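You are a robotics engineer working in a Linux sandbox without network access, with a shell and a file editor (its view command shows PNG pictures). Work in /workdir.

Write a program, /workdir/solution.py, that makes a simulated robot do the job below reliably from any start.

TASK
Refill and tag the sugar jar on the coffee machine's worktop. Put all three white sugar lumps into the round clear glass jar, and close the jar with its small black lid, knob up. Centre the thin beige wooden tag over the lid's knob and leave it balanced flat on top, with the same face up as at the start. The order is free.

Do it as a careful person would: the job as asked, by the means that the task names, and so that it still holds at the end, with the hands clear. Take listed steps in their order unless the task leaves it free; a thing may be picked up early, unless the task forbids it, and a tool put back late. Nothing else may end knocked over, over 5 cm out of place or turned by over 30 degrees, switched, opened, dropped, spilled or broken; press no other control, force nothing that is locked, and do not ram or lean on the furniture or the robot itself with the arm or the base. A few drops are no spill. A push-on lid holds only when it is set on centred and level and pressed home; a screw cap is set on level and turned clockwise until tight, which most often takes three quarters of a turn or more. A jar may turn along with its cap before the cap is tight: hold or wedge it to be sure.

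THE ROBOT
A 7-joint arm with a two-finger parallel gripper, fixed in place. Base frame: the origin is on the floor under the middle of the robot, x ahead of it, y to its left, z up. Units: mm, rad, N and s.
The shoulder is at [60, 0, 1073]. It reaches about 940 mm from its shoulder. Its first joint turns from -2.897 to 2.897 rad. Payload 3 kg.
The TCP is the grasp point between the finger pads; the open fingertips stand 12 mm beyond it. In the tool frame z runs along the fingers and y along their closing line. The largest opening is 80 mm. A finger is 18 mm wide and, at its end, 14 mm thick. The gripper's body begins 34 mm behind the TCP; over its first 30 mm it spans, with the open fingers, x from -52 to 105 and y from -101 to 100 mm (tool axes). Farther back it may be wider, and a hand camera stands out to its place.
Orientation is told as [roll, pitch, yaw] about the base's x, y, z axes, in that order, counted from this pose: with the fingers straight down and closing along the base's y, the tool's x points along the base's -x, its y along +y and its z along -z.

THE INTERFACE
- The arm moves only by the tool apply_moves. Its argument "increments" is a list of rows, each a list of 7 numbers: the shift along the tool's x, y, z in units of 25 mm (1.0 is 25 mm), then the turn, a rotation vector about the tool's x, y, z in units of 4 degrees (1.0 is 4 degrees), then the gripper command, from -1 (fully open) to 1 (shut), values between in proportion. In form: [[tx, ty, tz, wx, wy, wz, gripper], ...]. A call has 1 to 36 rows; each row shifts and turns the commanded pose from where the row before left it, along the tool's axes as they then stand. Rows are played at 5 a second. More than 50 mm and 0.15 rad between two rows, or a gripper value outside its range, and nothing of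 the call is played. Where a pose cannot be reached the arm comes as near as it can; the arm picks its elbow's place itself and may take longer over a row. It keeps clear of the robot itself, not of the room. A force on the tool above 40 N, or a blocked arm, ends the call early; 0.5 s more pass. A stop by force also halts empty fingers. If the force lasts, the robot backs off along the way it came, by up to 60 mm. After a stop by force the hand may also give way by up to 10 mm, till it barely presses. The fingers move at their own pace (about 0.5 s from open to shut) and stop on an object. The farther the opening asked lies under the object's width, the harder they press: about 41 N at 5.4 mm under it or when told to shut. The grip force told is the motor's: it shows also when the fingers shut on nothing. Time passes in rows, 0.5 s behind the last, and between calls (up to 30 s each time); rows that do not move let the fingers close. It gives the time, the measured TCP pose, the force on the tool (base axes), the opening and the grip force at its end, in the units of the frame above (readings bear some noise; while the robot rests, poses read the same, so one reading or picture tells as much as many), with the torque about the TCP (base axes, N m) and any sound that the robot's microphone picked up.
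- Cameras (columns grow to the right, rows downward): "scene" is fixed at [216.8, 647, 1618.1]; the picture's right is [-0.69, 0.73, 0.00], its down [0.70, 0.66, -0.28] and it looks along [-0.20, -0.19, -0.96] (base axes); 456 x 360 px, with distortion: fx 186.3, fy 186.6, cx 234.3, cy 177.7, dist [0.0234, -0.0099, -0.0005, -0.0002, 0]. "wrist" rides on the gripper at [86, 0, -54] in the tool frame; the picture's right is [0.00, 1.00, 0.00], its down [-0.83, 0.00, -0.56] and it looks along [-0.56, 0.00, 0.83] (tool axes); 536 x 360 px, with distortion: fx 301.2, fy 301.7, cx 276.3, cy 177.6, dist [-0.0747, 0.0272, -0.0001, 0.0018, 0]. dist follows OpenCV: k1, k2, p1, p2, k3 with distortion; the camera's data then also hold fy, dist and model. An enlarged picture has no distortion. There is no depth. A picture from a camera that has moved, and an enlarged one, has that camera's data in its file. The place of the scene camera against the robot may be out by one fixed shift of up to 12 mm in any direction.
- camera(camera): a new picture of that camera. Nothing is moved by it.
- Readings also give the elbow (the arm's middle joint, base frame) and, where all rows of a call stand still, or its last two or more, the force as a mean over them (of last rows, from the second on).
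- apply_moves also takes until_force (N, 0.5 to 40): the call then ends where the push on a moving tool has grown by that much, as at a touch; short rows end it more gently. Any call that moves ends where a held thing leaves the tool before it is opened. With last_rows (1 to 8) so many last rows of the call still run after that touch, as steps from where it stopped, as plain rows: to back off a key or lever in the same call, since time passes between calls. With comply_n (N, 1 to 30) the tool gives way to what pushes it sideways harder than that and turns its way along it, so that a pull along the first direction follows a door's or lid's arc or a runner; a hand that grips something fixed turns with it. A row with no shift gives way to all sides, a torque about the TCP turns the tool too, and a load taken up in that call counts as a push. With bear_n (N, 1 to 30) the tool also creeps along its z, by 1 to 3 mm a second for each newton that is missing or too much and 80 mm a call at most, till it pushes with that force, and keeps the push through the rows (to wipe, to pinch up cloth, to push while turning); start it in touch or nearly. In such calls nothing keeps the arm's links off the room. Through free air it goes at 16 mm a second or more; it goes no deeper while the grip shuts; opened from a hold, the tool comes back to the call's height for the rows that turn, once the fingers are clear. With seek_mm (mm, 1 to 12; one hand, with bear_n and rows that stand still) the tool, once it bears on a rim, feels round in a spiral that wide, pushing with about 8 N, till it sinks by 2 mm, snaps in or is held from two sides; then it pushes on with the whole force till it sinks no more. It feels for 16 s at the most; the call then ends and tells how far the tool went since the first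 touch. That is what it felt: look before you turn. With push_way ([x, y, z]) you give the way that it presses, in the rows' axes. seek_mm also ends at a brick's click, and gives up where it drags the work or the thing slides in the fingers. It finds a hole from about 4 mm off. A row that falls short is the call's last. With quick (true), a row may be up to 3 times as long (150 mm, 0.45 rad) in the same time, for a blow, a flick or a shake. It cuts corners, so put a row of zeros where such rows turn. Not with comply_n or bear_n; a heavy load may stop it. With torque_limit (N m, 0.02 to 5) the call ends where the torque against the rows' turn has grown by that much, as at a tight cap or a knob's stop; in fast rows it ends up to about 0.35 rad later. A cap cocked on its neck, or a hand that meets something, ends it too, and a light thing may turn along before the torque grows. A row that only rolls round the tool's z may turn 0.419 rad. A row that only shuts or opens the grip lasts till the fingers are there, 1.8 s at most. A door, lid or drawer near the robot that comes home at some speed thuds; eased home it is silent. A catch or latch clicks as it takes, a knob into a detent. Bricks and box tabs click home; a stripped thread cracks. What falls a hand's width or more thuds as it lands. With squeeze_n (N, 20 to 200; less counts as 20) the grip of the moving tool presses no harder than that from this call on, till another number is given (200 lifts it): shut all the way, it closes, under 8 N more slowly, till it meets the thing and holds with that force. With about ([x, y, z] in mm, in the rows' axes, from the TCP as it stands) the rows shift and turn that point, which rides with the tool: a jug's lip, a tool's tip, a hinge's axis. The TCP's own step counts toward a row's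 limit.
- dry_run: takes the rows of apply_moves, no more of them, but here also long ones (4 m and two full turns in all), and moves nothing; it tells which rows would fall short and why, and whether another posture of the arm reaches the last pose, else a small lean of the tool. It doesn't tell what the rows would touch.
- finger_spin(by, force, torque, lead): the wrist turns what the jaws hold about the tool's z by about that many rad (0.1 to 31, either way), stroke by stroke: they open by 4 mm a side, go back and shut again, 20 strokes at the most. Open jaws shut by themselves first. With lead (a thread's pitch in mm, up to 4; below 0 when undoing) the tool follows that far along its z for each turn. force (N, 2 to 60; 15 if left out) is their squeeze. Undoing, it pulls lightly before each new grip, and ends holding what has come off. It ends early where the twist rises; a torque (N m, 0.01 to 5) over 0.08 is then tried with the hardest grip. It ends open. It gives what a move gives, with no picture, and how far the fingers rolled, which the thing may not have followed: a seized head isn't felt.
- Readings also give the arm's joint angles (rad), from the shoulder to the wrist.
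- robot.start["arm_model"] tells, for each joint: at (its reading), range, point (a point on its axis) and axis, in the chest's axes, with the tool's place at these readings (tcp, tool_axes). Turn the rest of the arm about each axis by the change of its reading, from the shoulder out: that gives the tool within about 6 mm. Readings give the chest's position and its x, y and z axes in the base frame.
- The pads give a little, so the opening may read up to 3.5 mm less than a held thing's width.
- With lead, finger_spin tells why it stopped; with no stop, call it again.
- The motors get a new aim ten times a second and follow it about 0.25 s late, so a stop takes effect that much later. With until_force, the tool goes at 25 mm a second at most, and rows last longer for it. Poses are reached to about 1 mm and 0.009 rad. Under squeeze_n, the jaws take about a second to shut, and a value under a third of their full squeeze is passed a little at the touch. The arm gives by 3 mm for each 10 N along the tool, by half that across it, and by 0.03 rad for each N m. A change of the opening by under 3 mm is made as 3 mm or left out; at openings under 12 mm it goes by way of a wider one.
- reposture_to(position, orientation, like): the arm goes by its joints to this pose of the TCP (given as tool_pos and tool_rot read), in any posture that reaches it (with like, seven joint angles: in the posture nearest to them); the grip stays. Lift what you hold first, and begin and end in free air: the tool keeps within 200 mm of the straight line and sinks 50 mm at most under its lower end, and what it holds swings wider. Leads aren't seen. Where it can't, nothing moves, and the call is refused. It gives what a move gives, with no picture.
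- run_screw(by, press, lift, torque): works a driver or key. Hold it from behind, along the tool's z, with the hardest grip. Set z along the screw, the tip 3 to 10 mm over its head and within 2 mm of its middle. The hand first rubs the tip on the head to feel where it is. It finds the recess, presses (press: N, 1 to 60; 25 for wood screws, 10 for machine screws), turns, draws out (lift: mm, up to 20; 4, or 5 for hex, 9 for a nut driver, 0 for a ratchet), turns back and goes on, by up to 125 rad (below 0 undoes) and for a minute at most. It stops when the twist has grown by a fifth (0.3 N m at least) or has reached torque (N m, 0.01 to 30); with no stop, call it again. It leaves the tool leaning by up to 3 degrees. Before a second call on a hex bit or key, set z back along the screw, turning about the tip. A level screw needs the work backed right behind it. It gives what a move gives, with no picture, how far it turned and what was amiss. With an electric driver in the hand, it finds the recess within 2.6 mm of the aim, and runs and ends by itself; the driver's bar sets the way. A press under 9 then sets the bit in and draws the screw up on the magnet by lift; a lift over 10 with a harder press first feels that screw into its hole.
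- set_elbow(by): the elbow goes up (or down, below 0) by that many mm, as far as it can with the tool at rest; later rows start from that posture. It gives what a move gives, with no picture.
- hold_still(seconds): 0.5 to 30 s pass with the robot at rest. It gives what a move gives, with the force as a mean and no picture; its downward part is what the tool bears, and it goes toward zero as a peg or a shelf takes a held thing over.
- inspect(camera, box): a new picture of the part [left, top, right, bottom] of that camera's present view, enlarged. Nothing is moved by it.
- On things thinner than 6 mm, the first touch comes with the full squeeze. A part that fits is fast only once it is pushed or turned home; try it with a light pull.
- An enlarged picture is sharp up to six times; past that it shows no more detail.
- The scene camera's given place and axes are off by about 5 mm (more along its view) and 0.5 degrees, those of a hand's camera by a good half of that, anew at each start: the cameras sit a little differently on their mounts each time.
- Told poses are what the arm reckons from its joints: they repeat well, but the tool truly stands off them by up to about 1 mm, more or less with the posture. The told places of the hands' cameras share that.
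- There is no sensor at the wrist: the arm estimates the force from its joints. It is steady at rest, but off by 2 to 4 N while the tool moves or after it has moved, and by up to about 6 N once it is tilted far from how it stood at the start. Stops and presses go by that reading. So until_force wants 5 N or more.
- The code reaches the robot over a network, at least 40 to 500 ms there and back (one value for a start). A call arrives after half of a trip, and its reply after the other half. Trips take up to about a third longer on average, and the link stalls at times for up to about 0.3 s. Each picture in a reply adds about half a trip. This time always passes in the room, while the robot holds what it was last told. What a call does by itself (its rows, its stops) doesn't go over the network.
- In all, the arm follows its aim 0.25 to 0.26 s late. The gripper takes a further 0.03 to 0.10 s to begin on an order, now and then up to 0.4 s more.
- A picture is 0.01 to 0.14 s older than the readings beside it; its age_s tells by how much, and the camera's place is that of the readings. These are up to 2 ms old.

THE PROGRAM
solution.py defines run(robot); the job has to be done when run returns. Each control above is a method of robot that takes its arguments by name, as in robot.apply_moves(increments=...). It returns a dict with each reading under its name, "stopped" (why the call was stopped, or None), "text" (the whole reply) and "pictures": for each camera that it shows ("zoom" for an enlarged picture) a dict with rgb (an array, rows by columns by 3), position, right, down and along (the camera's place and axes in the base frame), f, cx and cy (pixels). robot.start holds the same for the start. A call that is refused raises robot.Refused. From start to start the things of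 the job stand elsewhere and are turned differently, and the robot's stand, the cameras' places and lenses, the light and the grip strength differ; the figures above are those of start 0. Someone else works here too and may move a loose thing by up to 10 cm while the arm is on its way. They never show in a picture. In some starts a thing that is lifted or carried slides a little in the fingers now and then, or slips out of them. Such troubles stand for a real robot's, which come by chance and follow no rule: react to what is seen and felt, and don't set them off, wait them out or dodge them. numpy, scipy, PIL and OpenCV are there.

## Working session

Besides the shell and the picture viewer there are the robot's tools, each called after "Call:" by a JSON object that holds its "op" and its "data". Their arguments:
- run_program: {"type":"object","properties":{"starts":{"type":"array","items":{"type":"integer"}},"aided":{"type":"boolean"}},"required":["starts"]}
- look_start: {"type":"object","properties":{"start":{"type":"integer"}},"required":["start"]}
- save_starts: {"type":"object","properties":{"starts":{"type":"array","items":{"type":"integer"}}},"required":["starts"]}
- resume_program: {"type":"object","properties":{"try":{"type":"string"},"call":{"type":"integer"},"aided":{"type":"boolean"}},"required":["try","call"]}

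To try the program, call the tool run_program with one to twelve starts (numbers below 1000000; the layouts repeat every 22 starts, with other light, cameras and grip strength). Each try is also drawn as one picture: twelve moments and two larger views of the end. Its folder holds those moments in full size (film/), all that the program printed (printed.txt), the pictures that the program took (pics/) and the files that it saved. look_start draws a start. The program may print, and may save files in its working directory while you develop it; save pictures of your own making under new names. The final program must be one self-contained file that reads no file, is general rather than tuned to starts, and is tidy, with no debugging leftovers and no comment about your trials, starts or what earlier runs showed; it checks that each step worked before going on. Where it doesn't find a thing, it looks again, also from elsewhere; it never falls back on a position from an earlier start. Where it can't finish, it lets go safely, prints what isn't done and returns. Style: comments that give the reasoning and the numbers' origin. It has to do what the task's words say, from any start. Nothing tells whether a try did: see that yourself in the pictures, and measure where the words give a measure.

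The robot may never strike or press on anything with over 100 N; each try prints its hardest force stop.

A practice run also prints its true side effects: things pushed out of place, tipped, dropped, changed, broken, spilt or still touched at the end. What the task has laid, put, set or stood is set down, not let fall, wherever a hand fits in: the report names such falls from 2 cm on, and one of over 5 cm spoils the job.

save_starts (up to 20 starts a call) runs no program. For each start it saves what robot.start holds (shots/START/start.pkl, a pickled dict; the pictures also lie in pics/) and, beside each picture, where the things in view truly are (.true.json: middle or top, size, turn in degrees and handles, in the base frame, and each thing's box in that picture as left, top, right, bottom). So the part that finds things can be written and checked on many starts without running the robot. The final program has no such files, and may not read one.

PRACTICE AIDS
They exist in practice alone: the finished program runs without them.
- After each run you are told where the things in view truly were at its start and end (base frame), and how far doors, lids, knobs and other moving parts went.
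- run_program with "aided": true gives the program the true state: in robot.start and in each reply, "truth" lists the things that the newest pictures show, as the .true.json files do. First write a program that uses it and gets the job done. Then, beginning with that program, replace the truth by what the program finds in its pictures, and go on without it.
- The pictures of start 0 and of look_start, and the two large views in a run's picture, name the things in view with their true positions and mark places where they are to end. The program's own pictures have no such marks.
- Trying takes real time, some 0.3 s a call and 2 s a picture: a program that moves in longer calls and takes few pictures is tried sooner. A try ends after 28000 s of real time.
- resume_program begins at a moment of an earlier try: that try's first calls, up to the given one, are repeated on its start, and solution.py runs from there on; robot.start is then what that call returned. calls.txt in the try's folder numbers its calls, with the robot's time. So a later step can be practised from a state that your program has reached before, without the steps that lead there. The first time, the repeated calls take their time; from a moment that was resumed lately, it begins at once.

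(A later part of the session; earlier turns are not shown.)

```bash
cd /workdir && cat src/e_see.py
```

```text
# -------------------------------------------------------------------------------------- seeing

class View:
    """A picture of the hand camera. mount holds the TCP's place in the camera's own axes, and
    the turn by which those are off from the told ones; without it the told camera counts."""

    def __init__(self, picture, pose, opening, mount=None):
        self.picture, self.pose, self.opening = picture, pose, opening
        self.rgb = picture["rgb"].astype(np.float32)
        self.grey = self.rgb.mean(2)
        self.focus = np.array([picture["f"], picture.get("fy", picture["f"])])
        self.centre = np.array([picture["cx"], picture["cy"]])
        self.dist = np.array(picture.get("dist", np.zeros(5)), float)
        self.remount(mount)
        # Where the picture shows more than the fingers; 5 px are left for the mount's error.
        self.free = np.zeros(self.grey.shape, np.uint8)
        self.free[3:-3, 3:-3] = 1
        for finger in np.split(fingers(opening), 2):
            for part in (finger[finger[:, 2] > -10], finger[finger[:, 2] < -5]):
                self.cover(part @ axes_of(pose).T + pose[:3])

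    def remount(self, mount):
        told = np.column_stack([self.picture[axis] for axis in ("right", "down", "along")])
        left, _, right = np.linalg.svd(told)
        self.place, self.axes = np.array(self.picture["position"]), left @ right
        if mount is not None:
            self.axes = self.axes @ turn(mount[3:])
            self.place = self.pose[:3] - self.axes @ mount[:3]

    def cover(self, points):
        hull = cv2.convexHull(self.project(points).round().astype(np.int32))
        cv2.fillConvexPoly(self.free, hull, 0)
        cv2.polylines(self.free, [hull], True, 0, 9)

    def past(self, *things):
        """The same view, less what the things hide."""
        view = copy.copy(self)
        view.free = self.free.copy()
        for thing in things:
            points = thing.placed(thing.corners())
            if ((points - self.place) @ self.axes[:, 2]).min() > 5:
                view.cover(points)
        return view

    def project(self, points):
        local = (points - self.place) @ self.axes
        x, y = np.moveaxis(local[..., :2] / np.maximum(local[..., 2:], 1e-2), -1, 0)
        k1, k2, p1, p2, k3 = self.dist
        r2 = np.minimum(x * x + y * y, 3)
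        gain = 1 + r2 * (k1 + r2 * (k2 + r2 * k3))
        bent = [x * gain + 2 * p1 * x * y + p2 * (r2 + 2 * x * x),
                y * gain + 2 * p2 * x * y + p1 * (r2 + 2 * y * y)]
        return (np.stack(bent, -1) * self.focus + self.centre).clip(-1e4, 1e4)

    def rays(self, pixels):
        """Directions in the camera's own axes."""
        flat = cv2.undistortPoints(((pixels - self.centre) / self.focus)[:, None], np.eye(3),
                                   self.dist)[:, 0]
        return np.column_stack([flat, np.ones(len(flat))])

    def sample(self, image, pixels):
        return cv2.remap(image, np.float32(pixels), None, cv2.INTER_LINEAR)

    def flatten(self, grid):
        """The picture on a grid of places, and where the grid is in view."""
        pixels = self.project(grid)
        return self.sample(self.rgb, pixels), self.sample(self.free, pixels) > 0

    def sees(self, points, room, things):
        """Which of the points lie in the picture, with nothing known before them."""
        seen = self.sample(self.free, self.project(points)[None])[0] > 0
        way = self.place - points
        length = np.linalg.norm(way, axis=1)[:, None, None]
        line = points[:, None] + way[:, None] * np.linspace(0, 1, 30)[1:, None] ** 2
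        line += way[:, None] / length * 3
        gaps = [room.distance(line, [Room.TRAY] + Room.BREWER) + 3]
        gaps += [thing.distance(line) for thing in things]
        return seen & (np.min(gaps, axis=(0, 2)) > 0)


def level_grid(frame, u, v, h, mm=1.0):
    """Places on a level plane, for these ranges in a room's axes."""
    across, along = np.meshgrid(np.arange(*u, mm), np.arange(*v, mm))
    return np.stack([across, along, np.full_like(across, h)], -1) @ frame.axes.T + frame.origin


def pattern_axes(half, mm, yaw):
    """The coordinates of a square pattern's pixels, turned by yaw."""
    x, y = np.meshgrid(*[np.arange(-(half // mm), half // mm + 1) * mm] * 2)
    return x * np.cos(yaw) + y * np.sin(yaw), y * np.cos(yaw) - x * np.sin(yaw)


def ripple(view, grid, fine, coarse):
    """The flattened picture's detail between two sizes (in pixels), whatever the light."""
    rgb, seen = view.flatten(grid)
    bright = np.log(rgb.mean(2) + 20)
    detail = cv2.GaussianBlur(bright, (0, 0), fine) - cv2.GaussianBlur(bright, (0, 0), coarse)
    seen = cv2.erode(np.uint8(seen), np.ones((7, 7), np.uint8)) > 0
    return detail * seen, seen


def peak(scores):
    """The highest score, and its (row, column) to a fraction of a pixel."""
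    place = np.array(np.unravel_index(scores.argmax(), scores.shape))
    exact = place.astype(float)
    for axis, step in enumerate(np.eye(2, dtype=int)):
        if 0 < place[axis] < scores.shape[axis] - 1:
            before, top, after = (scores[tuple(place + k * step)] for k in (-1, 0, 1))
            exact[axis] += (before - after) / min(2 * (before - 2 * top + after), -1e-9)
    return scores.max(), exact


def find_grille(views, frame, half, yaws, mm):
    """The room, from the drip grille's ten bright bars, and how well they match (0 to 1).
    The search covers a square about the frame's origin, and these turns from its axes."""
    # The bars are 100 mm long and 11 mm apart; their middle lies 64.5 mm from the tray's front.
    grid = level_grid(frame, (-half, half), (64.5 - half, 64.5 + half), 20.5, mm)
    image = sum(ripple(view, grid, 0.7, 5 / mm)[0].clip(-0.25, 0.25) for view in views)
    # A faint chequer keeps the parts out of view from matching.
    image += np.float32(np.indices(image.shape).sum(0) % 2 - 0.5) * 0.03
    best = (0, None, 0)
    for yaw in yaws:
        u, v = pattern_axes(70, mm, yaw)
        bars = -np.cos(v * 2 * np.pi / 11) * (np.abs(u) < 50) * (np.abs(v) < 55)
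        score, place = peak(cv2.matchTemplate(image, np.float32(bars - bars.mean()),
                                              cv2.TM_CCORR_NORMED))
        if score > best[0]:
            best = (score, place + 70 // mm, yaw)
    score, (row, column), yaw = best
    middle = frame.at(column * mm - half, row * mm + 64.5 - half, 0)
    room = Room(middle, frame.yaw + yaw)
    if room.axes[:, 1] @ middle < 0:    # the wall is on the side away from the robot
        room = Room(middle, room.yaw + np.pi)
    return Room(room.at(0, -64.5, 0), wrap(room.yaw)), score


def solve(misfit, values, spread, scale):
    """Least squares from these values on. Each value is taken to lie within about its spread of
    zero, and misfits well over scale count for little."""
    for _ in range(4):
        miss = misfit(values)
        slope = np.column_stack([misfit(values + step) - miss
                                 for step in np.diag(spread) / 100]) * 100
        weighted = slope.T / (1 + (miss / scale) ** 2)
        values = values - spread * np.linalg.solve(weighted @ slope + np.eye(len(values)),
                                                   weighted @ miss + values / spread)
    return values


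def speckle_pairs(views, room, reach):
    """For each two views, the rays on which both see the same patches of the worktop."""
    grid = level_grid(room, (-285, 340), (-185, 150), 0)
    flat = [ripple(view, grid, 1.2, 8) for view in views]
    half, edge = 20, 20 + reach
    pairs = []
    for i, j in itertools.combinations(range(len(views)), 2):
        matches = []
        for row, column in itertools.product(*(range(edge, n - edge, 25) for n in grid.shape[:2])):
            small = np.s_[row - half:row + half + 1, column - half:column + half + 1]
            large = np.s_[row - edge:row + edge + 1, column - edge:column + edge + 1]
            # Strong contrast comes from things that stand above the worktop.
            if (flat[i][1][small].all() and flat[j][1][large].all()
                    and np.abs(flat[i][0][small]).max() < 0.7):
                score, place = peak(cv2.matchTemplate(flat[j][0][large], flat[i][0][small],
                                                      cv2.TM_CCOEFF_NORMED))
                if score > 0.8 and np.abs(place - reach).max() < reach - 0.5:
                    here = grid[row, column]
                    matches.append((here, here + room.axes[:, :2] @ (place[::-1] - reach)))
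        if matches:
            pairs.append([(view, view.rays(view.project(places))) for view, places
                          in zip((views[i], views[j]), np.swapaxes(matches, 0, 1))])
    return pairs


def calibrate(views, room):
    """The camera's mount and the worktop's height. The fingers in the pictures tell where the
    camera sits; its turn and the height are those at which the views agree on the speckle."""
    seen = []
    for view in views:
        pads = fit(Thing("pads", view.pose[:3], axes_of(view.pose)), [view], room, [],
                   np.array([5, 5, 5, 0.003, 0.0002, 0.0002]), axes_of(view.pose))
        if pads.score > 0.8:
            seen.append((pads.foot - view.place) @ view.axes)
    if not seen:
        raise Trouble("the fingers aren't to be seen")
    tcp = np.median(seen, axis=0)

    def on_top(view, rays, top):
        rays = rays @ view.axes.T
        return (view.place + rays * (top - view.place[2]) / rays[:, 2:])[:, :2].ravel()

    def misfit(values):
        for view in views:
            view.remount(np.r_[tcp, values[:3]])
        top = room.top + values[3]
        # A view's patches share the error of its told pose, so each counts as if 6 mm unsure.
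        return np.concatenate([on_top(*a, top) - on_top(*b, top) for a, b in pairs]) / 6

    values = np.zeros(4)
    for reach in (12, 4):
        pairs = speckle_pairs(views, Room(room.at(0, 0, values[3]), room.yaw), reach)
        if sum(len(pair[0][1]) for pair in pairs) < 60:
            raise Trouble("the views of the worktop don't agree")
        values = solve(misfit, values, np.array([0.004, 0.004, 0.004, 20]), reach / 20)
        misfit(values)
    return np.r_[tcp, values[:3]], room.top + values[3]


def outline(thing, view):
    """Points on the thing's outline in this view and the outline's way there, in its own axes."""
    if thing.kind == "jar":
        points = circle(RIM_R, RIM_H, 72)
        return points, np.cross(UP, points) / RIM_R
    if thing.kind == "pads":
        # Where each dark pad meets its pale finger: along the finger, and across the pad's heel.
        ends = np.array([[[7.7, 9.7, 9], [8.8, 9.7, -4.5]], [[7.5, 8.1, -6.1], [-7.5, 8.1, -6.1]]])
        ends = ends + [0, view.opening / 2, 0]
        ends = np.vstack([ends, ends * [1, -1, 1]])
        return (np.vstack([np.linspace(a, b, 14) for a, b in ends]),
                np.repeat(ends[:, 1] - ends[:, 0], 14, axis=0) / 15)
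    corners = thing.corners()
    pixels = view.project(thing.placed(corners))
    order = cv2.convexHull(np.float32(pixels), returnPoints=False)[:, 0]
    points, ways = [], []
    for a, b in zip(order, np.roll(order, -1)):
        count = int(np.clip(np.linalg.norm(pixels[b] - pixels[a]) / 3, 1, 20))
        way = corners[b] - corners[a]
        points += [corners[a] + way * share for share in np.linspace(0.05, 0.95, count + 2)[1:-1]]
        ways += [way / max(np.linalg.norm(way), 1e-9)] * count
    return np.array(points), np.array(ways)


def beige(rgb):
    """High for the tag alone: yellower than glass and glare, and greener than the cork coaster."""
    return np.minimum(rgb @ np.float32([1, 0.4, -1.2]), rgb @ np.float32([-2.2, 3.3, 1.2])).clip(0)


def find_edges(thing, view, reach, room, others):
    """Looks across the thing's outline, up to reach mm either way, for its edge.
    Returns, for each point in view: the point, the edge's pixel, the normal and the contrast."""
    points, ways = outline(thing, view)
    places = thing.placed(points)
    seen = view.sees(places, room, others) | (thing.kind == "pads")
    if seen.sum() < 5:
        return None
    pixels = view.project(places)
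    normals = (view.project(thing.placed(points + ways * 0.1)) - pixels)[:, ::-1] * [1, -1]
    normals /= np.linalg.norm(normals, axis=1)[:, None] + 1e-9
    normals *= np.sign(((pixels - pixels.mean(0)) * normals).sum(1))[:, None]
    points, pixels, normals = points[seen], pixels[seen], normals[seen]
    scale = view.focus[0] / np.linalg.norm(places.mean(0) - view.place)     # pixels to the mm
    if thing.kind == "jar":
        # The bead shows as a bright line 3.5 mm wide.
        width = max(1.4 * scale, 1.0)
        x = np.arange(-int(width * 12), int(width * 12) + 1) / 4 / width
        kernel = (1 - x * x) * np.exp(-x * x / 2)
    else:
        x = np.arange(-12, 13) / 4
        kernel = x * np.exp(-x * x / 2) * (1 if thing.kind in ("lid", "pads") else -1)
    kernel = (kernel - kernel.mean()) / np.abs(kernel).sum() * 2
    count = int(max(reach * scale, 1.5) * 4)
    offsets = np.arange(-count - len(x) // 2, count + len(x) // 2 + 1) / 4
    lines = pixels[:, None] + normals[:, None] * offsets[:, None]
    profile = view.sample(view.grey, lines)
    if thing.kind == "tag":
        # The root makes light of a side in the shade.
        profile = 14 * np.sqrt(beige(view.sample(view.rgb, lines)) + 5) - 30
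    windows = np.lib.stride_tricks.sliding_window_view(profile, len(x), axis=1)
    response = windows @ kernel
    best = response.argmax(1)
    rows = np.arange(len(best))
    contrast = response[rows, best] / (windows.mean(2)[rows, best] + 20)
    contrast[(best == 0) | (best == 2 * count)] = 0
    return points, pixels + normals * (best - count)[:, None] / 4, normals, contrast


# How far a thing that stands flat may be off its guess: shifts along, and turns about, three axes.
STANDING = np.array([6, 6, 0.02, 0.0002, 0.0002, 0.3])
LEANING = np.array([6, 6, 4, 0.1, 0.1, 0.3])    # the same for a tag on or against the coaster


def fit(thing, views, room, others, spread=STANDING, axes=np.eye(3)):
    """The thing moved until its outline lies on the edges in the pictures, with its score."""
    # The contrast that counts as an edge.
    least = {"jar": 0.1, "lid": 0.15, "tag": 0.15}.get(thing.kind, 0.25)
    if thing.size is None:      # a turn of a round thing doesn't show
        spread = np.r_[spread[:5], 0.0002]

    def changed(change):
        return thing.changed(axes @ change[:3], axes @ change[3:])

    def misses(change):
        now = changed(change)
        return [((view.project(now.placed(points)) - pixels) * normals).sum(1)
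                for view, points, pixels, normals, _ in marks]

    def misfit(change):
        return np.concatenate([miss * (mark[4] > least)
                               for miss, mark in zip(misses(change), marks)])

    change = np.zeros(6)
    for span in (6, 3, 1.5, 0.8):
        marks = [(view, find_edges(changed(change), view, span, room, others)) for view in views]
        marks = [(view, *found) for view, found in marks if found]
        if not marks:
            return None
        change = solve(misfit, change, spread, 0.3 + span / 2)
    found = changed(change)
    # A box needs most of its outline in view; of a round thing, an arc tells enough.
    needed = 0.3 if thing.size is None else 0.6
    shares = []
    for miss, (view, points, *_, contrast) in zip(misses(change), marks):
        near = 1.0 + 0.4 * view.focus[0] / np.linalg.norm(found.foot - view.place)
        hits = np.sum((np.abs(miss) < near) & (contrast > least))
        shares.append(hits / max(len(points), needed * len(outline(found, view)[0])))
    # Glare may spoil a view, so the better half of the views tells the score.
    found.score = np.mean(sorted(shares)[len(shares) // 2:])
    return found


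def lid_scores(view, grid, mm):
    """The lid is as dark as the worktop, so single edges mislead. It is told by a smooth face
    within a round edge: for each place, the edge's steepness over the face's, as a logarithm."""
    rgb, seen = view.flatten(grid)
    seen = cv2.erode(np.float32(seen), np.ones((5, 5), np.uint8))
    image = cv2.GaussianBlur(np.log(rgb + 20), (0, 0), 1.2 / mm)
    along_u, along_v = (cv2.Sobel(image, -1, *way) / 8 / mm for way in ((1, 0), (0, 1)))
    u, v = pattern_axes(40, mm, 0)
    radius = np.hypot(u, v)
    edge = np.clip(1 - np.abs(radius - LID_R) / mm, 0, 1)
    face = np.abs(radius - 25) < 8

    def total(values, pattern):
        return cv2.filter2D(np.float32(values * seen), -1, np.float32(pattern / pattern.sum()),
                            borderType=cv2.BORDER_CONSTANT)

    def steepness(slope):
        # The limits keep the grain, and a short piece of a bright edge, from counting for much.
        return np.log(np.sqrt((slope ** 2).mean(2)).clip(max=0.05) + 0.002)

    outer = np.mean([total(steepness(along_u * np.cos(way) + along_v * np.sin(way)),
                           edge * (np.abs(wrap(np.arctan2(v, u) - way, np.pi)) < np.pi / 16))
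                     for way in np.arange(8) * np.pi / 8], axis=0)
    inner = total(steepness(np.hypot(along_u, along_v) * 0.7), face)
    edge_seen, face_seen = total(1, edge).clip(0.01), total(1, face).clip(0.01)
    dark = total(rgb.mean(2), face) < 90 * face_seen
    return (outer / edge_seen - inner / face_seen) * (dark & (edge_seen > 0.6) & (face_seen > 0.6))


def find_lid(views, room, level, near=None):
    """The lid, standing at this height anywhere or else within 10 mm of a thing, as a list."""
    ranges, mm = [(-330, 385), (-230, 300)], 1.5
    if near is not None:
        ranges, mm = [(middle - 52, middle + 52) for middle in room.local(near.foot)[:2]], 0.75
    grid = level_grid(room, *ranges, level + DISC_H[1], mm)
    scores = np.max([lid_scores(view, grid, mm) for view in views], axis=0)
    feet = grid - UP * (level + DISC_H[1])
    scores *= (room.inset(feet) > 0) & (room.distance(feet) > 15)
    if near is not None:
        scores *= np.linalg.norm((feet - near.foot)[..., :2], axis=2) < 10
    score, (row, column) = peak(scores)
    lid = Thing("lid", room.at(ranges[0][0] + column * mm, ranges[1][0] + row * mm, level))
    lid.score = score
    # The lid scores from 1.0 to 1.7, other things up to 0.8.
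    return [lid] if score > 0.92 else []


def held_lid_marks(lid, view):
    """The points of the held lid's outline that can be relied on, their ways, and the picture."""
    def toward_camera(points):
        return (lid.placed(points) - lid.foot) @ axes_of(view.pose)[:, 0]

    disc, ways = outline(lid, view)
    disc = np.vstack([disc + ways * mm for mm in (-2, 0, 2)])
    knob, face = circle(KNOB_R, LID_H - 0.5), circle(26, 12)
    ways = np.vstack([ways, ways, ways, np.cross(UP, knob) / KNOB_R])
    # The fingers leave the disc's near half in view, and between them the far side of the knob.
    used = np.r_[toward_camera(disc) > -12, toward_camera(knob) < -6]
    # With bright parts cut off, the jar's rim draws no more than a speckle does.
    face = view.project(lid.placed(face[toward_camera(face) > 5]))
    shade = np.median(view.sample(view.grey, face[None]))
    image = np.minimum(view.grey, 1.5 * shade + 10) / (shade + 20)
    return np.vstack([disc, knob])[used], ways[used], image


def held_tag_marks(tag, view):
    """The same for the tag. The wall may be as bright as it is, but is less yellow."""
    yellow = view.rgb @ np.float32([2, 0.8, -2.8]) / (view.grey + view.grey.mean())
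    return *outline(tag, view), yellow


def match_held(thing, view):
    """The thing in the fingers, from its whole outline tried at all small slides and swings."""
    axes = axes_of(view.pose)
    points, ways, image = (held_lid_marks if thing.kind == "lid" else held_tag_marks)(thing, view)
    pixels = view.project(thing.placed(points))
    used = view.sample(view.free, pixels[None])[0] > 0
    normals = (view.project(thing.placed(points + ways * 0.1)) - pixels)[used, ::-1] * [1, -1]
    normals /= np.linalg.norm(normals, axis=1)[:, None]
    x, y, z = ((thing.placed(points[used]) - view.pose[:3]) @ axes).T
    best = np.zeros(3)      # the slide along the tool's x and z, and the swing
    for blur, step, counts in ((1.5, 1, (12, 8, 9)), (1, 0.3, (7, 7, 7))):
        smooth = cv2.GaussianBlur(image, (0, 0), blur)
        slopes = np.dstack([cv2.Sobel(smooth, -1, 1, 0), cv2.Sobel(smooth, -1, 0, 1)]) * blur / 3.2
        changes = np.array(list(itertools.product(*(range(-n, n + 1) for n in counts))))
        changes = best + changes * [0.8, 0.8, 0.025] * step
        along, down, swing = changes.T[..., None]
        moved = np.stack([np.cos(swing) * x + np.sin(swing) * z + along, y + 0 * swing,
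                          np.cos(swing) * z - np.sin(swing) * x + down], -1)
        across = view.sample(slopes, view.project(moved @ axes.T + view.pose[:3])) * normals
        scores = np.sqrt(np.abs(across.sum(-1))).mean(1)
        best = changes[scores.argmax()]
    swing = axes[:, 1] * best[2]
    arm = thing.foot - view.pose[:3]
    found = thing.changed(turn(swing) @ arm - arm + axes @ [best[0], 0, best[1]], swing)
    found.score = scores.max()
    return found


# For each kind: the height above its foot at which it is looked for, and the turns to try.
SEARCH = {"lump": (8, [0]), "tag": (4, np.arange(0, np.pi, 0.175)), "jar": (RIM_H, [0]),
          "coaster": (COASTER_H, [0])}


def contrast_pattern(kind, yaw, mm):
    """Weights for the kind's bright parts, less those for the dark ones next to them."""
    u, v = pattern_axes({"lump": 24, "coaster": 68}.get(kind, 54), mm, yaw)
    radius = np.hypot(u, v)
    if kind == "lump":
        bright, dark = radius < 7, np.abs(radius - 20) < 3
    elif kind == "tag":
        outside = np.maximum(np.abs(u) - TAG[0] / 2, np.abs(v) - TAG[1] / 2)
        bright, dark = np.abs(outside + 5) < 3, np.abs(outside - 5) < 3
    elif kind == "jar":
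        bright, dark = np.abs(radius - RIM_R) < 2, np.abs(np.abs(radius - RIM_R) - 5) < 1.5
    else:
        bright, dark = np.abs(radius - COASTER_R + 5) < 3, np.abs(radius - COASTER_R - 6) < 3
    return np.float32(bright / bright.sum() - dark / dark.sum())


def propose(kind, view, room, level, count):
    """Where in this view the kind, standing at this height, looks likeliest to be."""
    mm = 1.5
    height, yaws = SEARCH[kind]
    grid = level_grid(room, (-350, 400), (-250, 300), level + height, mm)
    rgb, seen = view.flatten(grid)
    bright = np.log((beige(rgb) if kind == "tag" else rgb[..., 2 if kind == "lump" else 0]) + 20)
    bright[~seen] = np.log(60)      # about the worktop's own brightness
    scores = np.array([cv2.filter2D(bright, -1, contrast_pattern(kind, yaw, mm)) for yaw in yaws])
    best = scores.max(0) * (room.inset(grid) > 8)
    found = []
    for _ in range(count):
        row, column = np.unravel_index(best.argmax(), best.shape)
        if best[row, column] < (0.15 if kind == "jar" else 0.4):
            break
        yaw = room.yaw + yaws[scores[:, row, column].argmax()]
        found.append(Thing(kind, grid[row, column] - UP * height, turn(UP * yaw)))
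        cv2.circle(best, (int(column), int(row)), int(14 / mm), 0, -1)
    return found


def fit_lump(lump, views, room, others):
    """The best fit among the lump's turns, standing flat or on its side."""
    fits = []
    for size, yaws in ((LUMP, (0, 0.52, 1.05)), (LUMP[[0, 2, 1]], (0, 0.79, 1.57, 2.36))):
        for yaw in yaws:
            guess = Thing("lump", lump.foot, turn(UP * (lump.yaw + yaw)), size)
            fits.append(fit(guess, views, room, others))
        best = max(fits, key=lambda found: found.score if found else 0)
        if best is None or not 0.45 < best.score < 0.9:
            break
    return best


SURE = {"lump": 0.7, "tag": 0.6, "jar": 0.55, "lid": 0.55, "coaster": 0.6}


def find(kind, views, room, others, level=0.0, spread=STANDING):
    """All things of this kind that stand at this height in the views, the surest first."""
    found, tried = [], []
    for view in views:
        for guess in propose(kind, view, room, level, 8 if kind == "lump" else 3):
            if (any(guess.apart(thing) < 4 for thing in tried)
                    or any(guess.apart(thing) < 12 for thing in found)):
                continue
            tried.append(guess)
            thing = (fit_lump(guess, views, room, others) if kind == "lump"
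                     else fit(guess, views, room, others, spread))
            if thing and thing.score > SURE[kind] and all(thing.apart(old) > 10 for old in found):
                found.append(thing)
    return sorted(found, key=lambda thing: -thing.score)


def find_tag(views, room, others, coasters):
    """The tag, as a list: flat on the worktop, on or against the coaster, or on the knob."""
    tags = find("tag", views, room, others)[:1]
    if not tags or any(coaster.apart(tags[0]) < COASTER_R + TAG[0] / 2 for coaster in coasters):
        tags = find("tag", views, room, others, COASTER_H / 2, LEANING) or tags
    return (tags or find("tag", views, room, [], KNOB_H))[:1]
```

Call:
{"op": "run_program", "data": {"starts": [44,45,47,48,50,53,54,55,60,61,64,72], "aided": true}}

```text
start 44: the program ran to its end; ended at 398 s after 217 calls; force stops 0; side effects: none; picture: runs/018_start44/film.png
truly, at the start (base frame, mm): sugar lump middle [228.0, 568.0, 921.0], turned 118.0 degrees; sugar lump jar middle [274.0, 669.0, 962.0], turned -162.0 degrees; sugar lump middle [496.0, 404.0, 921.0], turned -25.0 degrees; sugar jar lid middle [608.0, 311.0, 941.0], turned -45.0 degrees; wooden jar tag middle [456.0, 330.0, 917.0], turned -105.0 degrees; brew button middle [418.0, 517.0, 1114.0], slid to -0.0 (shut 0.0, open 3.0); brewer pod lid middle [475.0, 546.0, 1190.0], turned to -0.0 degrees (shut 0.0, open 85.0)
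truly, at the end (base frame, mm): sugar lump middle [271.0, 680.0, 927.0], turned 153.0 degrees; sugar lump jar middle [274.0, 670.0, 962.0], turned -161.0 degrees; sugar lump middle [248.0, 674.0, 929.0], turned 132.0 degrees; sugar lump middle [285.0, 656.0, 927.0], turned -4.0 degrees; sugar jar lid middle [274.0, 671.0, 1022.0], turned -44.0 degrees; wooden jar tag middle [273.0, 671.0, 1042.0], turned -135.0 degrees; brew button middle [418.0, 517.0, 1114.0], slid to -0.0 (shut 0.0, open 3.0); brewer pod lid middle [475.0, 546.0, 1190.0], turned to -0.0 degrees (shut 0.0, open 85.0); brewer cup size dial middle [550.0, 511.0, 1119.0], turned to 0.0 degrees (shut 0.0, open 90.0); pod coffee brewer middle [537.0, 608.0, 1043.0], turned -45.0 degrees
truly, parts that move: brew button slides from 0 (shut) to 3 (open) mm: -0 at the start, -0 to -0 on the way, -0 at the end; brewer pod lid turns from 0 (shut) to 85 (open) degrees: -0 at the start, -0 to -0 on the way, -0 at the end; brewer cup size dial turns from 0 (shut) to 90 (open) degrees: 0 at the start, 0 to 0 on the way, 0 at the end; coffee corner cupboard left door turns from 0 (shut) to 100 (open) degrees: 0 at the start, 0 to 0 on the way, 0 at the end; coffee corner cupboard right door turns from 0 (shut) to 100 (open) degrees: 0 at the start, 0 to 0 on the way, 0 at the end; range front left knob turns from 0 (shut) to 270 (open) degrees: 0 at the start, 0 to 0 on the way, 0 at the end; range back left knob turns from 0 (shut) to 270 (open) degrees: 0 at the start, 0 to 0 on the way, 0 at the end

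start 45: the program ran to its end; ended at 641 s after 318 calls; force stops 0; side effects: none; picture: runs/018_start45/film.png
truly, at the start (base frame, mm): sugar lump middle [173.0, 700.0, 921.0], turned -77.0 degrees; sugar lump jar middle [204.0, 599.0, 962.0], turned -176.0 degrees; sugar lump middle [298.0, 659.0, 921.0], turned 64.0 degrees; sugar lump middle [321.0, 451.0, 921.0], turned -120.0 degrees; sugar jar lid middle [573.0, 346.0, 941.0], turned -45.0 degrees; wooden jar tag middle [408.0, 405.0, 917.0], turned 86.0 degrees; brewer pod lid middle [440.0, 581.0, 1190.0], turned to -0.0 degrees (shut 0.0, open 85.0); brewer cup size dial middle [515.0, 546.0, 1119.0], turned to 0.0 degrees (shut 0.0, open 90.0); cork coaster middle [573.0, 346.0, 919.0], turned -45.0 degrees
truly, at the end (base frame, mm): sugar lump middle [204.0, 578.0, 929.0], turned 29.0 degrees; sugar lump jar middle [204.0, 599.0, 962.0], turned -176.0 degrees; sugar lump middle [298.0, 659.0, 921.0], turned 64.0 degrees; sugar lump middle [321.0, 451.0, 921.0], turned -120.0 degrees; sugar jar lid middle [204.0, 600.0, 1022.0], turned -41.0 degrees; wooden jar tag middle [203.0, 600.0, 1042.0], turned 45.0 degrees; brew button middle [383.0, 552.0, 1114.0], slid to -0.0 (shut 0.0, open 3.0); brewer pod lid middle [440.0, 581.0, 1190.0], turned to -0.0 degrees (shut 0.0, open 85.0); brewer cup size dial middle [515.0, 546.0, 1119.0], turned to 0.0 degrees (shut 0.0, open 90.0); pod coffee brewer middle [502.0, 643.0, 1043.0], turned -45.0 degrees
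truly, parts that move: brewer pod lid turns from 0 (shut) to 85 (open) degrees: -0 at the start, -0 to -0 on the way, -0 at the end; brewer cup size dial turns from 0 (shut) to 90 (open) degrees: 0 at the start, 0 to 0 on the way, 0 at the end; brew button slides from 0 (shut) to 3 (open) mm: -0 at the start, -0 to -0 on the way, -0 at the end; range back left knob turns from 0 (shut) to 270 (open) degrees: 0 at the start, 0 to 0 on the way, 0 at the end
Setback: the lump is no longer where it was.
Setback: the lump is no longer where it was.
Setback: the hand's way is no longer clear.
Setback: the hand's way is no longer clear.
Setback: the hand's way is no longer clear.
Setback: the hand's way is no longer clear.
Setback: the hand's way is no longer clear.
Setback: the hand's way is no longer clear.
Not done: only 1 of the lumps are known to be in the jar.

start 47: the program ran to its end; ended at 394 s after 220 calls; force stops 0; side effects: none; picture: runs/018_start47/film.png
truly, at the start (base frame, mm): sugar lump middle [404.0, 672.0, 921.0], turned -46.0 degrees; sugar lump jar middle [347.0, 507.0, 962.0], turned 57.0 degrees; sugar lump middle [479.0, 334.0, 921.0], turned 117.0 degrees; sugar lump middle [460.0, 289.0, 921.0], turned 74.0 degrees; sugar jar lid middle [679.0, 311.0, 941.0], turned -45.0 degrees; wooden jar tag middle [547.0, 244.0, 917.0], turned -180.0 degrees
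truly, at the end (base frame, mm): sugar lump middle [348.0, 507.0, 927.0], turned -44.0 degrees; sugar lump jar middle [348.0, 506.0, 962.0], turned 59.0 degrees; sugar lump middle [347.0, 506.0, 939.0], turned 138.0 degrees; sugar lump middle [346.0, 514.0, 951.0], turned 56.0 degrees; sugar jar lid middle [348.0, 506.0, 1022.0], turned -45.0 degrees; wooden jar tag middle [348.0, 506.0, 1042.0], turned 45.0 degrees; brew button middle [489.0, 517.0, 1114.0], slid to -0.0 (shut 0.0, open 3.0); brewer pod lid middle [546.0, 546.0, 1190.0], turned to -0.0 degrees (shut 0.0, open 85.0); brewer cup size dial middle [621.0, 511.0, 1119.0], turned to 0.0 degrees (shut 0.0, open 90.0); pod coffee brewer middle [608.0, 608.0, 1043.0], turned -45.0 degrees
truly, parts that move: brew button slides from 0 (shut) to 3 (open) mm: -0 at the start, -0 to -0 on the way, -0 at the end; brewer pod lid turns from 0 (shut) to 85 (open) degrees: -0 at the start, -0 to -0 on the way, -0 at the end; brewer cup size dial turns from 0 (shut) to 90 (open) degrees: 0 at the start, 0 to 0 on the way, 0 at the end; coffee corner cupboard right door turns from 0 (shut) to 100 (open) degrees: 0 at the start, 0 to 0 on the way, 0 at the end; range back left knob turns from 0 (shut) to 270 (open) degrees: 0 at the start, 0 to 0 on the way, 0 at the end

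start 48: the program ran to its end; ended at 384 s after 219 calls; force stops 0; side effects: none; picture: runs/018_start48/film.png
truly, at the start (base frame, mm): sugar lump middle [583.0, 496.0, 921.0], turned -12.0 degrees; sugar lump jar middle [269.0, 595.0, 962.0], turned -173.0 degrees; sugar lump middle [426.0, 651.0, 921.0], turned 39.0 degrees; sugar lump middle [487.0, 424.0, 921.0], turned -154.0 degrees; sugar jar lid middle [679.0, 382.0, 941.0], turned -45.0 degrees; wooden jar tag middle [593.0, 322.0, 917.0], turned -28.0 degrees; brewer pod lid middle [546.0, 616.0, 1190.0], turned to -0.0 degrees (shut 0.0, open 85.0)
truly, at the end (base frame, mm): sugar lump middle [261.0, 584.0, 927.0], turned -56.0 degrees; sugar lump jar middle [269.0, 595.0, 962.0], turned -174.0 degrees; sugar lump middle [276.0, 600.0, 927.0], turned 134.0 degrees; sugar lump middle [287.0, 586.0, 929.0], turned -41.0 degrees; sugar jar lid middle [269.0, 595.0, 1022.0], turned -45.0 degrees; wooden jar tag middle [269.0, 596.0, 1042.0], turned -135.0 degrees; brew button middle [489.0, 588.0, 1114.0], slid to -0.0 (shut 0.0, open 3.0); brewer pod lid middle [546.0, 616.0, 1190.0], turned to -0.0 degrees (shut 0.0, open 85.0); brewer cup size dial middle [621.0, 581.0, 1119.0], turned to 0.0 degrees (shut 0.0, open 90.0); pod coffee brewer middle [608.0, 679.0, 1043.0], turned -45.0 degrees
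truly, parts that move: brewer pod lid turns from 0 (shut) to 85 (open) degrees: -0 at the start, -0 to -0 on the way, -0 at the end; brew button slides from 0 (shut) to 3 (open) mm: -0 at the start, -0 to -0 on the way, -0 at the end; brewer cup size dial turns from 0 (shut) to 90 (open) degrees: 0 at the start, 0 to 0 on the way, 0 at the end; coffee corner cupboard right door turns from 0 (shut) to 100 (open) degrees: 0 at the start, 0 to 0 on the way, 0 at the end; range back left knob turns from 0 (shut) to 270 (open) degrees: 0 at the start, 0 to 0 on the way, 0 at the end

start 50: the program ran to its end; ended at 609 s after 289 calls; force stops 0; side effects: none; picture: runs/018_start50/film.png
truly, at the start (base frame, mm): sugar lump jar middle [621.0, 441.0, 962.0], turned 27.0 degrees; sugar jar lid middle [856.0, 64.0, 941.0], turned -45.0 degrees; wooden jar tag middle [687.0, 141.0, 917.0], turned -21.0 degrees
truly, at the end (base frame, mm): sugar lump middle [630.0, 445.0, 939.0], turned -112.0 degrees; sugar lump jar middle [615.0, 445.0, 962.0], turned 19.0 degrees; sugar lump middle [606.0, 449.0, 929.0], turned 85.0 degrees; sugar lump middle [623.0, 443.0, 927.0], turned -116.0 degrees; sugar jar lid middle [616.0, 444.0, 1022.0], turned -90.0 degrees; wooden jar tag middle [615.0, 444.0, 1042.0], turned -23.0 degrees; brew button middle [666.0, 270.0, 1114.0], slid to -0.0 (shut 0.0, open 3.0); brewer pod lid middle [723.0, 298.0, 1190.0], turned to -0.0 degrees (shut 0.0, open 85.0); brewer cup size dial middle [797.0, 263.0, 1119.0], turned to 0.0 degrees (shut 0.0, open 90.0); pod coffee brewer middle [785.0, 361.0, 1043.0], turned -45.0 degrees
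truly, parts that move: brew button slides from 0 (shut) to 3 (open) mm: -0 at the start, -0 to -0 on the way, -0 at the end; brewer pod lid turns from 0 (shut) to 85 (open) degrees: -0 at the start, -0 to -0 on the way, -0 at the end; brewer cup size dial turns from 0 (shut) to 90 (open) degrees: 0 at the start, 0 to 0 on the way, 0 at the end; coffee corner cupboard left door turns from 0 (shut) to 100 (open) degrees: 0 at the start, 0 to 0 on the way, 0 at the end; coffee corner cupboard right door turns from 0 (shut) to 100 (open) degrees: 0 at the start, 0 to 0 on the way, 0 at the end

start 53: the program ran to its end; ended at 587 s after 315 calls; force stops 0; side effects: none; picture: runs/018_start53/film.png
truly, at the start (base frame, mm): sugar lump middle [418.0, 407.0, 921.0], turned -74.0 degrees; sugar lump jar middle [332.0, 750.0, 962.0], turned -150.0 degrees; sugar lump middle [388.0, 446.0, 921.0], turned -21.0 degrees; sugar lump middle [610.0, 477.0, 921.0], turned -177.0 degrees; sugar jar lid middle [679.0, 382.0, 941.0], turned -45.0 degrees; wooden jar tag middle [565.0, 337.0, 917.0], turned 103.0 degrees; brew button middle [489.0, 588.0, 1114.0], slid to -0.0 (shut 0.0, open 3.0); brewer pod lid middle [546.0, 616.0, 1190.0], turned to -0.0 degrees (shut 0.0, open 85.0)
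truly, at the end (base frame, mm): sugar lump middle [346.0, 748.0, 929.0], turned 51.0 degrees; sugar lump jar middle [332.0, 749.0, 962.0], turned -150.0 degrees; sugar lump middle [341.0, 775.0, 927.0], turned -19.0 degrees; sugar lump middle [354.0, 733.0, 929.0], turned -159.0 degrees; sugar jar lid middle [334.0, 750.0, 1022.0], turned -41.0 degrees; wooden jar tag middle [334.0, 751.0, 1042.0], turned -89.0 degrees; brew button middle [489.0, 588.0, 1114.0], slid to -0.0 (shut 0.0, open 3.0); brewer pod lid middle [546.0, 616.0, 1190.0], turned to -0.0 degrees (shut 0.0, open 85.0); brewer cup size dial middle [621.0, 581.0, 1119.0], turned to 0.0 degrees (shut 0.0, open 90.0); pod coffee brewer middle [608.0, 679.0, 1043.0], turned -45.0 degrees
truly, parts that move: brew button slides from 0 (shut) to 3 (open) mm: -0 at the start, -0 to -0 on the way, -0 at the end; brewer pod lid turns from 0 (shut) to 85 (open) degrees: -0 at the start, -0 to -0 on the way, -0 at the end; brewer cup size dial turns from 0 (shut) to 90 (open) degrees: 0 at the start, 0 to 0 on the way, 0 at the end; range front left knob turns from 0 (shut) to 270 (open) degrees: 0 at the start, 0 to 0 on the way, 0 at the end; coffee corner cupboard right door turns from 0 (shut) to 100 (open) degrees: 0 at the start, 0 to 0 on the way, 0 at the end
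Setback: the arm stopped in row 8: the held thing left the tool; the commanded pose is now
Setback: the arm stopped in row 8: the held thing left the tool; the commanded pose is now

start 54: the program ran to its end; ended at 716 s after 378 calls; force stops 1, the hardest at 40 N; side effects: none; picture: runs/018_start54/film.png
truly, at the start (base frame, mm): sugar lump middle [373.0, 758.0, 921.0], turned 82.0 degrees; sugar lump jar middle [303.0, 622.0, 962.0], turned 174.0 degrees; sugar lump middle [405.0, 552.0, 921.0], turned -29.0 degrees; sugar lump middle [437.0, 450.0, 921.0], turned 68.0 degrees; sugar jar lid middle [679.0, 382.0, 941.0], turned -45.0 degrees; wooden jar tag middle [540.0, 316.0, 917.0], turned 125.0 degrees; brew button middle [489.0, 588.0, 1114.0], slid to -0.0 (shut 0.0, open 3.0); brewer pod lid middle [546.0, 616.0, 1190.0], turned to -0.0 degrees (shut 0.0, open 85.0)
truly, at the end (base frame, mm): sugar lump middle [317.0, 638.0, 927.0], turned 138.0 degrees; sugar lump jar middle [303.0, 621.0, 962.0], turned 175.0 degrees; sugar lump middle [321.0, 611.0, 927.0], turned 168.0 degrees; sugar lump middle [303.0, 621.0, 927.0], turned 45.0 degrees; sugar jar lid middle [304.0, 621.0, 1022.0], turned -42.0 degrees; wooden jar tag middle [304.0, 620.0, 1042.0], turned 45.0 degrees; brew button middle [489.0, 588.0, 1114.0], slid to -0.0 (shut 0.0, open 3.0); brewer pod lid middle [546.0, 616.0, 1190.0], turned to -0.0 degrees (shut 0.0, open 85.0); brewer cup size dial middle [621.0, 581.0, 1119.0], turned to 0.0 degrees (shut 0.0, open 90.0); pod coffee brewer middle [608.0, 679.0, 1043.0], turned -45.0 degrees
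truly, parts that move: brew button slides from 0 (shut) to 3 (open) mm: -0 at the start, -0 to -0 on the way, -0 at the end; brewer pod lid turns from 0 (shut) to 85 (open) degrees: -0 at the start, -0 to -0 on the way, -0 at the end; brewer cup size dial turns from 0 (shut) to 90 (open) degrees: 0 at the start, 0 to 0 on the way, 0 at the end; coffee corner cupboard left door turns from 0 (shut) to 100 (open) degrees: 0 at the start, 0 to 0 on the way, 0 at the end; range front left knob turns from 0 (shut) to 270 (open) degrees: 0 at the start, 0 to 0 on the way, 0 at the end; range back left knob turns from 0 (shut) to 270 (open) degrees: 0 at the start, 0 to 0 on the way, 0 at the end; coffee corner cupboard right door turns from 0 (shut) to 100 (open) degrees: 0 at the start, 0 to 0 on the way, 0 at the end
Setback: the arm stopped in row 4: the held thing left the tool; the commanded pose is now
Setback: the arm stopped in row 4: the force on the tool passed its limit at 40 N (the rea
Setback: the arm stopped in row 16: the held thing left the tool; the commanded pose is no
Setback: the arm stopped in row 6: the held thing left the tool; the commanded pose is now

start 55: the program ran to its end; ended at 446 s after 262 calls; force stops 0; side effects: none; picture: runs/018_start55/film.png
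truly, at the start (base frame, mm): sugar lump middle [156.0, 595.0, 921.0], turned 103.0 degrees; sugar lump jar middle [360.0, 448.0, 962.0], turned 97.0 degrees; sugar lump middle [419.0, 670.0, 921.0], turned -135.0 degrees; sugar lump middle [230.0, 526.0, 921.0], turned 33.0 degrees; sugar jar lid middle [643.0, 347.0, 941.0], turned -45.0 degrees; wooden jar tag middle [513.0, 295.0, 917.0], turned -92.0 degrees
truly, at the end (base frame, mm): sugar lump middle [344.0, 449.0, 929.0], turned 131.0 degrees; sugar lump jar middle [359.0, 448.0, 962.0], turned 94.0 degrees; sugar lump middle [347.0, 431.0, 927.0], turned 170.0 degrees; sugar lump middle [338.0, 464.0, 929.0], turned -3.0 degrees; sugar jar lid middle [359.0, 448.0, 1022.0], turned -44.0 degrees; wooden jar tag middle [359.0, 448.0, 1042.0], turned -135.0 degrees; brew button middle [453.0, 553.0, 1114.0], slid to -0.0 (shut 0.0, open 3.0); brewer pod lid middle [510.0, 581.0, 1190.0], turned to -0.0 degrees (shut 0.0, open 85.0); brewer cup size dial middle [585.0, 546.0, 1119.0], turned to 0.0 degrees (shut 0.0, open 90.0); pod coffee brewer middle [573.0, 644.0, 1043.0], turned -45.0 degrees
truly, parts that move: brew button slides from 0 (shut) to 3 (open) mm: -0 at the start, -0 to -0 on the way, -0 at the end; brewer pod lid turns from 0 (shut) to 85 (open) degrees: -0 at the start, -0 to -0 on the way, -0 at the end; brewer cup size dial turns from 0 (shut) to 90 (open) degrees: 0 at the start, 0 to 0 on the way, 0 at the end; coffee corner cupboard left door turns from 0 (shut) to 100 (open) degrees: 0 at the start, 0 to 0 on the way, 0 at the end; range back left knob turns from 0 (shut) to 270 (open) degrees: 0 at the start, 0 to 0 on the way, 0 at the end
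Setback: the arm stopped in row 10: the held thing left the tool; the commanded pose is no

start 60: the program ran to its end; ended at 382 s after 207 calls; force stops 0; side effects: none; picture: runs/018_start60/film.png
truly, at the start (base frame, mm): sugar lump middle [344.0, 475.0, 921.0], turned -86.0 degrees; sugar lump jar middle [334.0, 664.0, 962.0], turned -12.0 degrees; sugar lump middle [519.0, 307.0, 921.0], turned -45.0 degrees; sugar jar lid middle [714.0, 346.0, 941.0], turned -45.0 degrees; wooden jar tag middle [578.0, 285.0, 917.0], turned -145.0 degrees
truly, at the end (base frame, mm): sugar lump middle [354.0, 676.0, 927.0], turned -62.0 degrees; sugar lump jar middle [335.0, 664.0, 962.0], turned -12.0 degrees; sugar lump middle [333.0, 657.0, 929.0], turned -175.0 degrees; sugar lump middle [328.0, 687.0, 929.0], turned -122.0 degrees; sugar jar lid middle [335.0, 664.0, 1022.0], turned -45.0 degrees; wooden jar tag middle [335.0, 664.0, 1042.0], turned 45.0 degrees; brew button middle [524.0, 552.0, 1114.0], slid to -0.0 (shut 0.0, open 3.0); brewer pod lid middle [581.0, 581.0, 1190.0], turned to -0.0 degrees (shut 0.0, open 85.0); brewer cup size dial middle [656.0, 546.0, 1119.0], turned to 0.0 degrees (shut 0.0, open 90.0); pod coffee brewer middle [643.0, 643.0, 1043.0], turned -45.0 degrees
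truly, parts that move: brewer pod lid turns from 0 (shut) to 85 (open) degrees: -0 at the start, -0 to -0 on the way, -0 at the end; brewer cup size dial turns from 0 (shut) to 90 (open) degrees: 0 at the start, 0 to 0 on the way, 0 at the end; brew button slides from 0 (shut) to 3 (open) mm: -0 at the start, -0 to -0 on the way, -0 at the end; coffee corner cupboard left door turns from 0 (shut) to 100 (open) degrees: 0 at the start, 0 to 0 on the way, 0 at the end; coffee corner cupboard right door turns from 0 (shut) to 100 (open) degrees: 0 at the start, 0 to 0 on the way, 0 at the end; range front left knob turns from 0 (shut) to 270 (open) degrees: 0 at the start, 0 to 0 on the way, 0 at the end; range back left knob turns from 0 (shut) to 270 (open) degrees: 0 at the start, 0 to 0 on the way, 0 at the end

start 61: the program ran to its end; ended at 705 s after 369 calls; force stops 0; side effects: none; picture: runs/018_start61/film.png
truly, at the start (base frame, mm): sugar lump middle [400.0, 456.0, 921.0], turned -47.0 degrees; sugar lump jar middle [219.0, 620.0, 962.0], turned 64.0 degrees; sugar lump middle [380.0, 689.0, 921.0], turned 156.0 degrees; sugar lump middle [445.0, 323.0, 921.0], turned -151.0 degrees; sugar jar lid middle [643.0, 347.0, 941.0], turned -45.0 degrees; wooden jar tag middle [546.0, 408.0, 917.0], turned -144.0 degrees
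truly, at the end (base frame, mm): sugar lump middle [198.0, 628.0, 927.0], turned 125.0 degrees; sugar lump jar middle [219.0, 620.0, 962.0], turned 63.0 degrees; sugar lump middle [219.0, 620.0, 927.0], turned -135.0 degrees; sugar lump middle [220.0, 598.0, 929.0], turned -148.0 degrees; sugar jar lid middle [218.0, 620.0, 1022.0], turned -45.0 degrees; wooden jar tag middle [217.0, 618.0, 1042.0], turned 46.0 degrees; brew button middle [453.0, 553.0, 1114.0], slid to -0.0 (shut 0.0, open 3.0); brewer pod lid middle [510.0, 581.0, 1190.0], turned to -0.0 degrees (shut 0.0, open 85.0); brewer cup size dial middle [585.0, 546.0, 1119.0], turned to 0.0 degrees (shut 0.0, open 90.0); pod coffee brewer middle [573.0, 644.0, 1043.0], turned -45.0 degrees
truly, parts that move: brew button slides from 0 (shut) to 3 (open) mm: -0 at the start, -0 to -0 on the way, -0 at the end; brewer pod lid turns from 0 (shut) to 85 (open) degrees: -0 at the start, -0 to -0 on the way, -0 at the end; brewer cup size dial turns from 0 (shut) to 90 (open) degrees: 0 at the start, 0 to 0 on the way, 0 at the end; coffee corner cupboard right door turns from 0 (shut) to 100 (open) degrees: 0 at the start, 0 to 0 on the way, 0 at the end
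Setback: the arm stopped in row 11: the held thing left the tool; the commanded pose is no
Setback: the tag is no longer where it was.
Setback: the arm stopped in row 9: the held thing left the tool; the commanded pose is now

start 64: the program ran to its end; ended at 484 s after 231 calls; force stops 0; side effects: none; picture: runs/018_start64/film.png
truly, at the start (base frame, mm): sugar lump middle [321.0, 588.0, 921.0], turned -28.0 degrees; sugar lump jar middle [194.0, 588.0, 962.0], turned -149.0 degrees; sugar lump middle [374.0, 514.0, 921.0], turned -132.0 degrees; sugar lump middle [285.0, 468.0, 921.0], turned 91.0 degrees; sugar jar lid middle [608.0, 382.0, 941.0], turned -45.0 degrees; wooden jar tag middle [450.0, 318.0, 917.0], turned 163.0 degrees
truly, at the end (base frame, mm): sugar lump middle [214.0, 596.0, 927.0], turned -137.0 degrees; sugar lump jar middle [194.0, 588.0, 962.0], turned -149.0 degrees; sugar lump middle [185.0, 588.0, 939.0], turned -176.0 degrees; sugar lump middle [194.0, 590.0, 927.0], turned 134.0 degrees; sugar jar lid middle [194.0, 588.0, 1022.0], turned -45.0 degrees; wooden jar tag middle [193.0, 588.0, 1042.0], turned 45.0 degrees; brew button middle [418.0, 588.0, 1114.0], slid to -0.0 (shut 0.0, open 3.0); brewer pod lid middle [475.0, 617.0, 1190.0], turned to -0.0 degrees (shut 0.0, open 85.0); brewer cup size dial middle [550.0, 582.0, 1119.0], turned to 0.0 degrees (shut 0.0, open 90.0); pod coffee brewer middle [537.0, 679.0, 1043.0], turned -45.0 degrees
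truly, parts that move: brew button slides from 0 (shut) to 3 (open) mm: -0 at the start, -0 to -0 on the way, -0 at the end; brewer pod lid turns from 0 (shut) to 85 (open) degrees: -0 at the start, -0 to -0 on the way, -0 at the end; brewer cup size dial turns from 0 (shut) to 90 (open) degrees: 0 at the start, 0 to 0 on the way, 0 at the end; coffee corner cupboard left door turns from 0 (shut) to 100 (open) degrees: 0 at the start, 0 to 0 on the way, 0 at the end; coffee corner cupboard right door turns from 0 (shut) to 100 (open) degrees: 0 at the start, 0 to 0 on the way, 0 at the end

start 72: the program ran to its end; ended at 570 s after 266 calls; force stops 0; side effects: none; picture: runs/018_start72/film.png
truly, at the start (base frame, mm): sugar lump middle [360.0, 315.0, 921.0], turned -40.0 degrees; sugar lump jar middle [621.0, 441.0, 962.0], turned 27.0 degrees; sugar lump middle [681.0, 385.0, 921.0], turned -135.0 degrees; sugar lump middle [519.0, 252.0, 921.0], turned -81.0 degrees; sugar jar lid middle [856.0, 64.0, 941.0], turned -45.0 degrees; wooden jar tag middle [687.0, 141.0, 917.0], turned -21.0 degrees; brew button middle [665.0, 270.0, 1114.0], slid to -0.0 (shut 0.0, open 3.0); brewer pod lid middle [722.0, 299.0, 1190.0], turned to -0.0 degrees (shut 0.0, open 85.0)
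truly, at the end (base frame, mm): sugar lump middle [610.0, 436.0, 927.0], turned -88.0 degrees; sugar lump jar middle [618.0, 446.0, 962.0], turned 18.0 degrees; sugar lump middle [619.0, 472.0, 927.0], turned 8.0 degrees; sugar lump middle [633.0, 438.0, 927.0], turned -122.0 degrees; sugar jar lid middle [619.0, 446.0, 1022.0], turned -91.0 degrees; wooden jar tag middle [618.0, 446.0, 1042.0], turned -22.0 degrees; brew button middle [665.0, 270.0, 1114.0], slid to -0.0 (shut 0.0, open 3.0); brewer pod lid middle [722.0, 299.0, 1190.0], turned to -0.0 degrees (shut 0.0, open 85.0); brewer cup size dial middle [797.0, 264.0, 1119.0], turned to 0.0 degrees (shut 0.0, open 90.0); pod coffee brewer middle [785.0, 361.0, 1043.0], turned -45.0 degrees
truly, parts that move: brew button slides from 0 (shut) to 3 (open) mm: -0 at the start, -0 to -0 on the way, -0 at the end; brewer pod lid turns from 0 (shut) to 85 (open) degrees: -0 at the start, -0 to -0 on the way, -0 at the end; brewer cup size dial turns from 0 (shut) to 90 (open) degrees: 0 at the start, 0 to 0 on the way, 0 at the end
```

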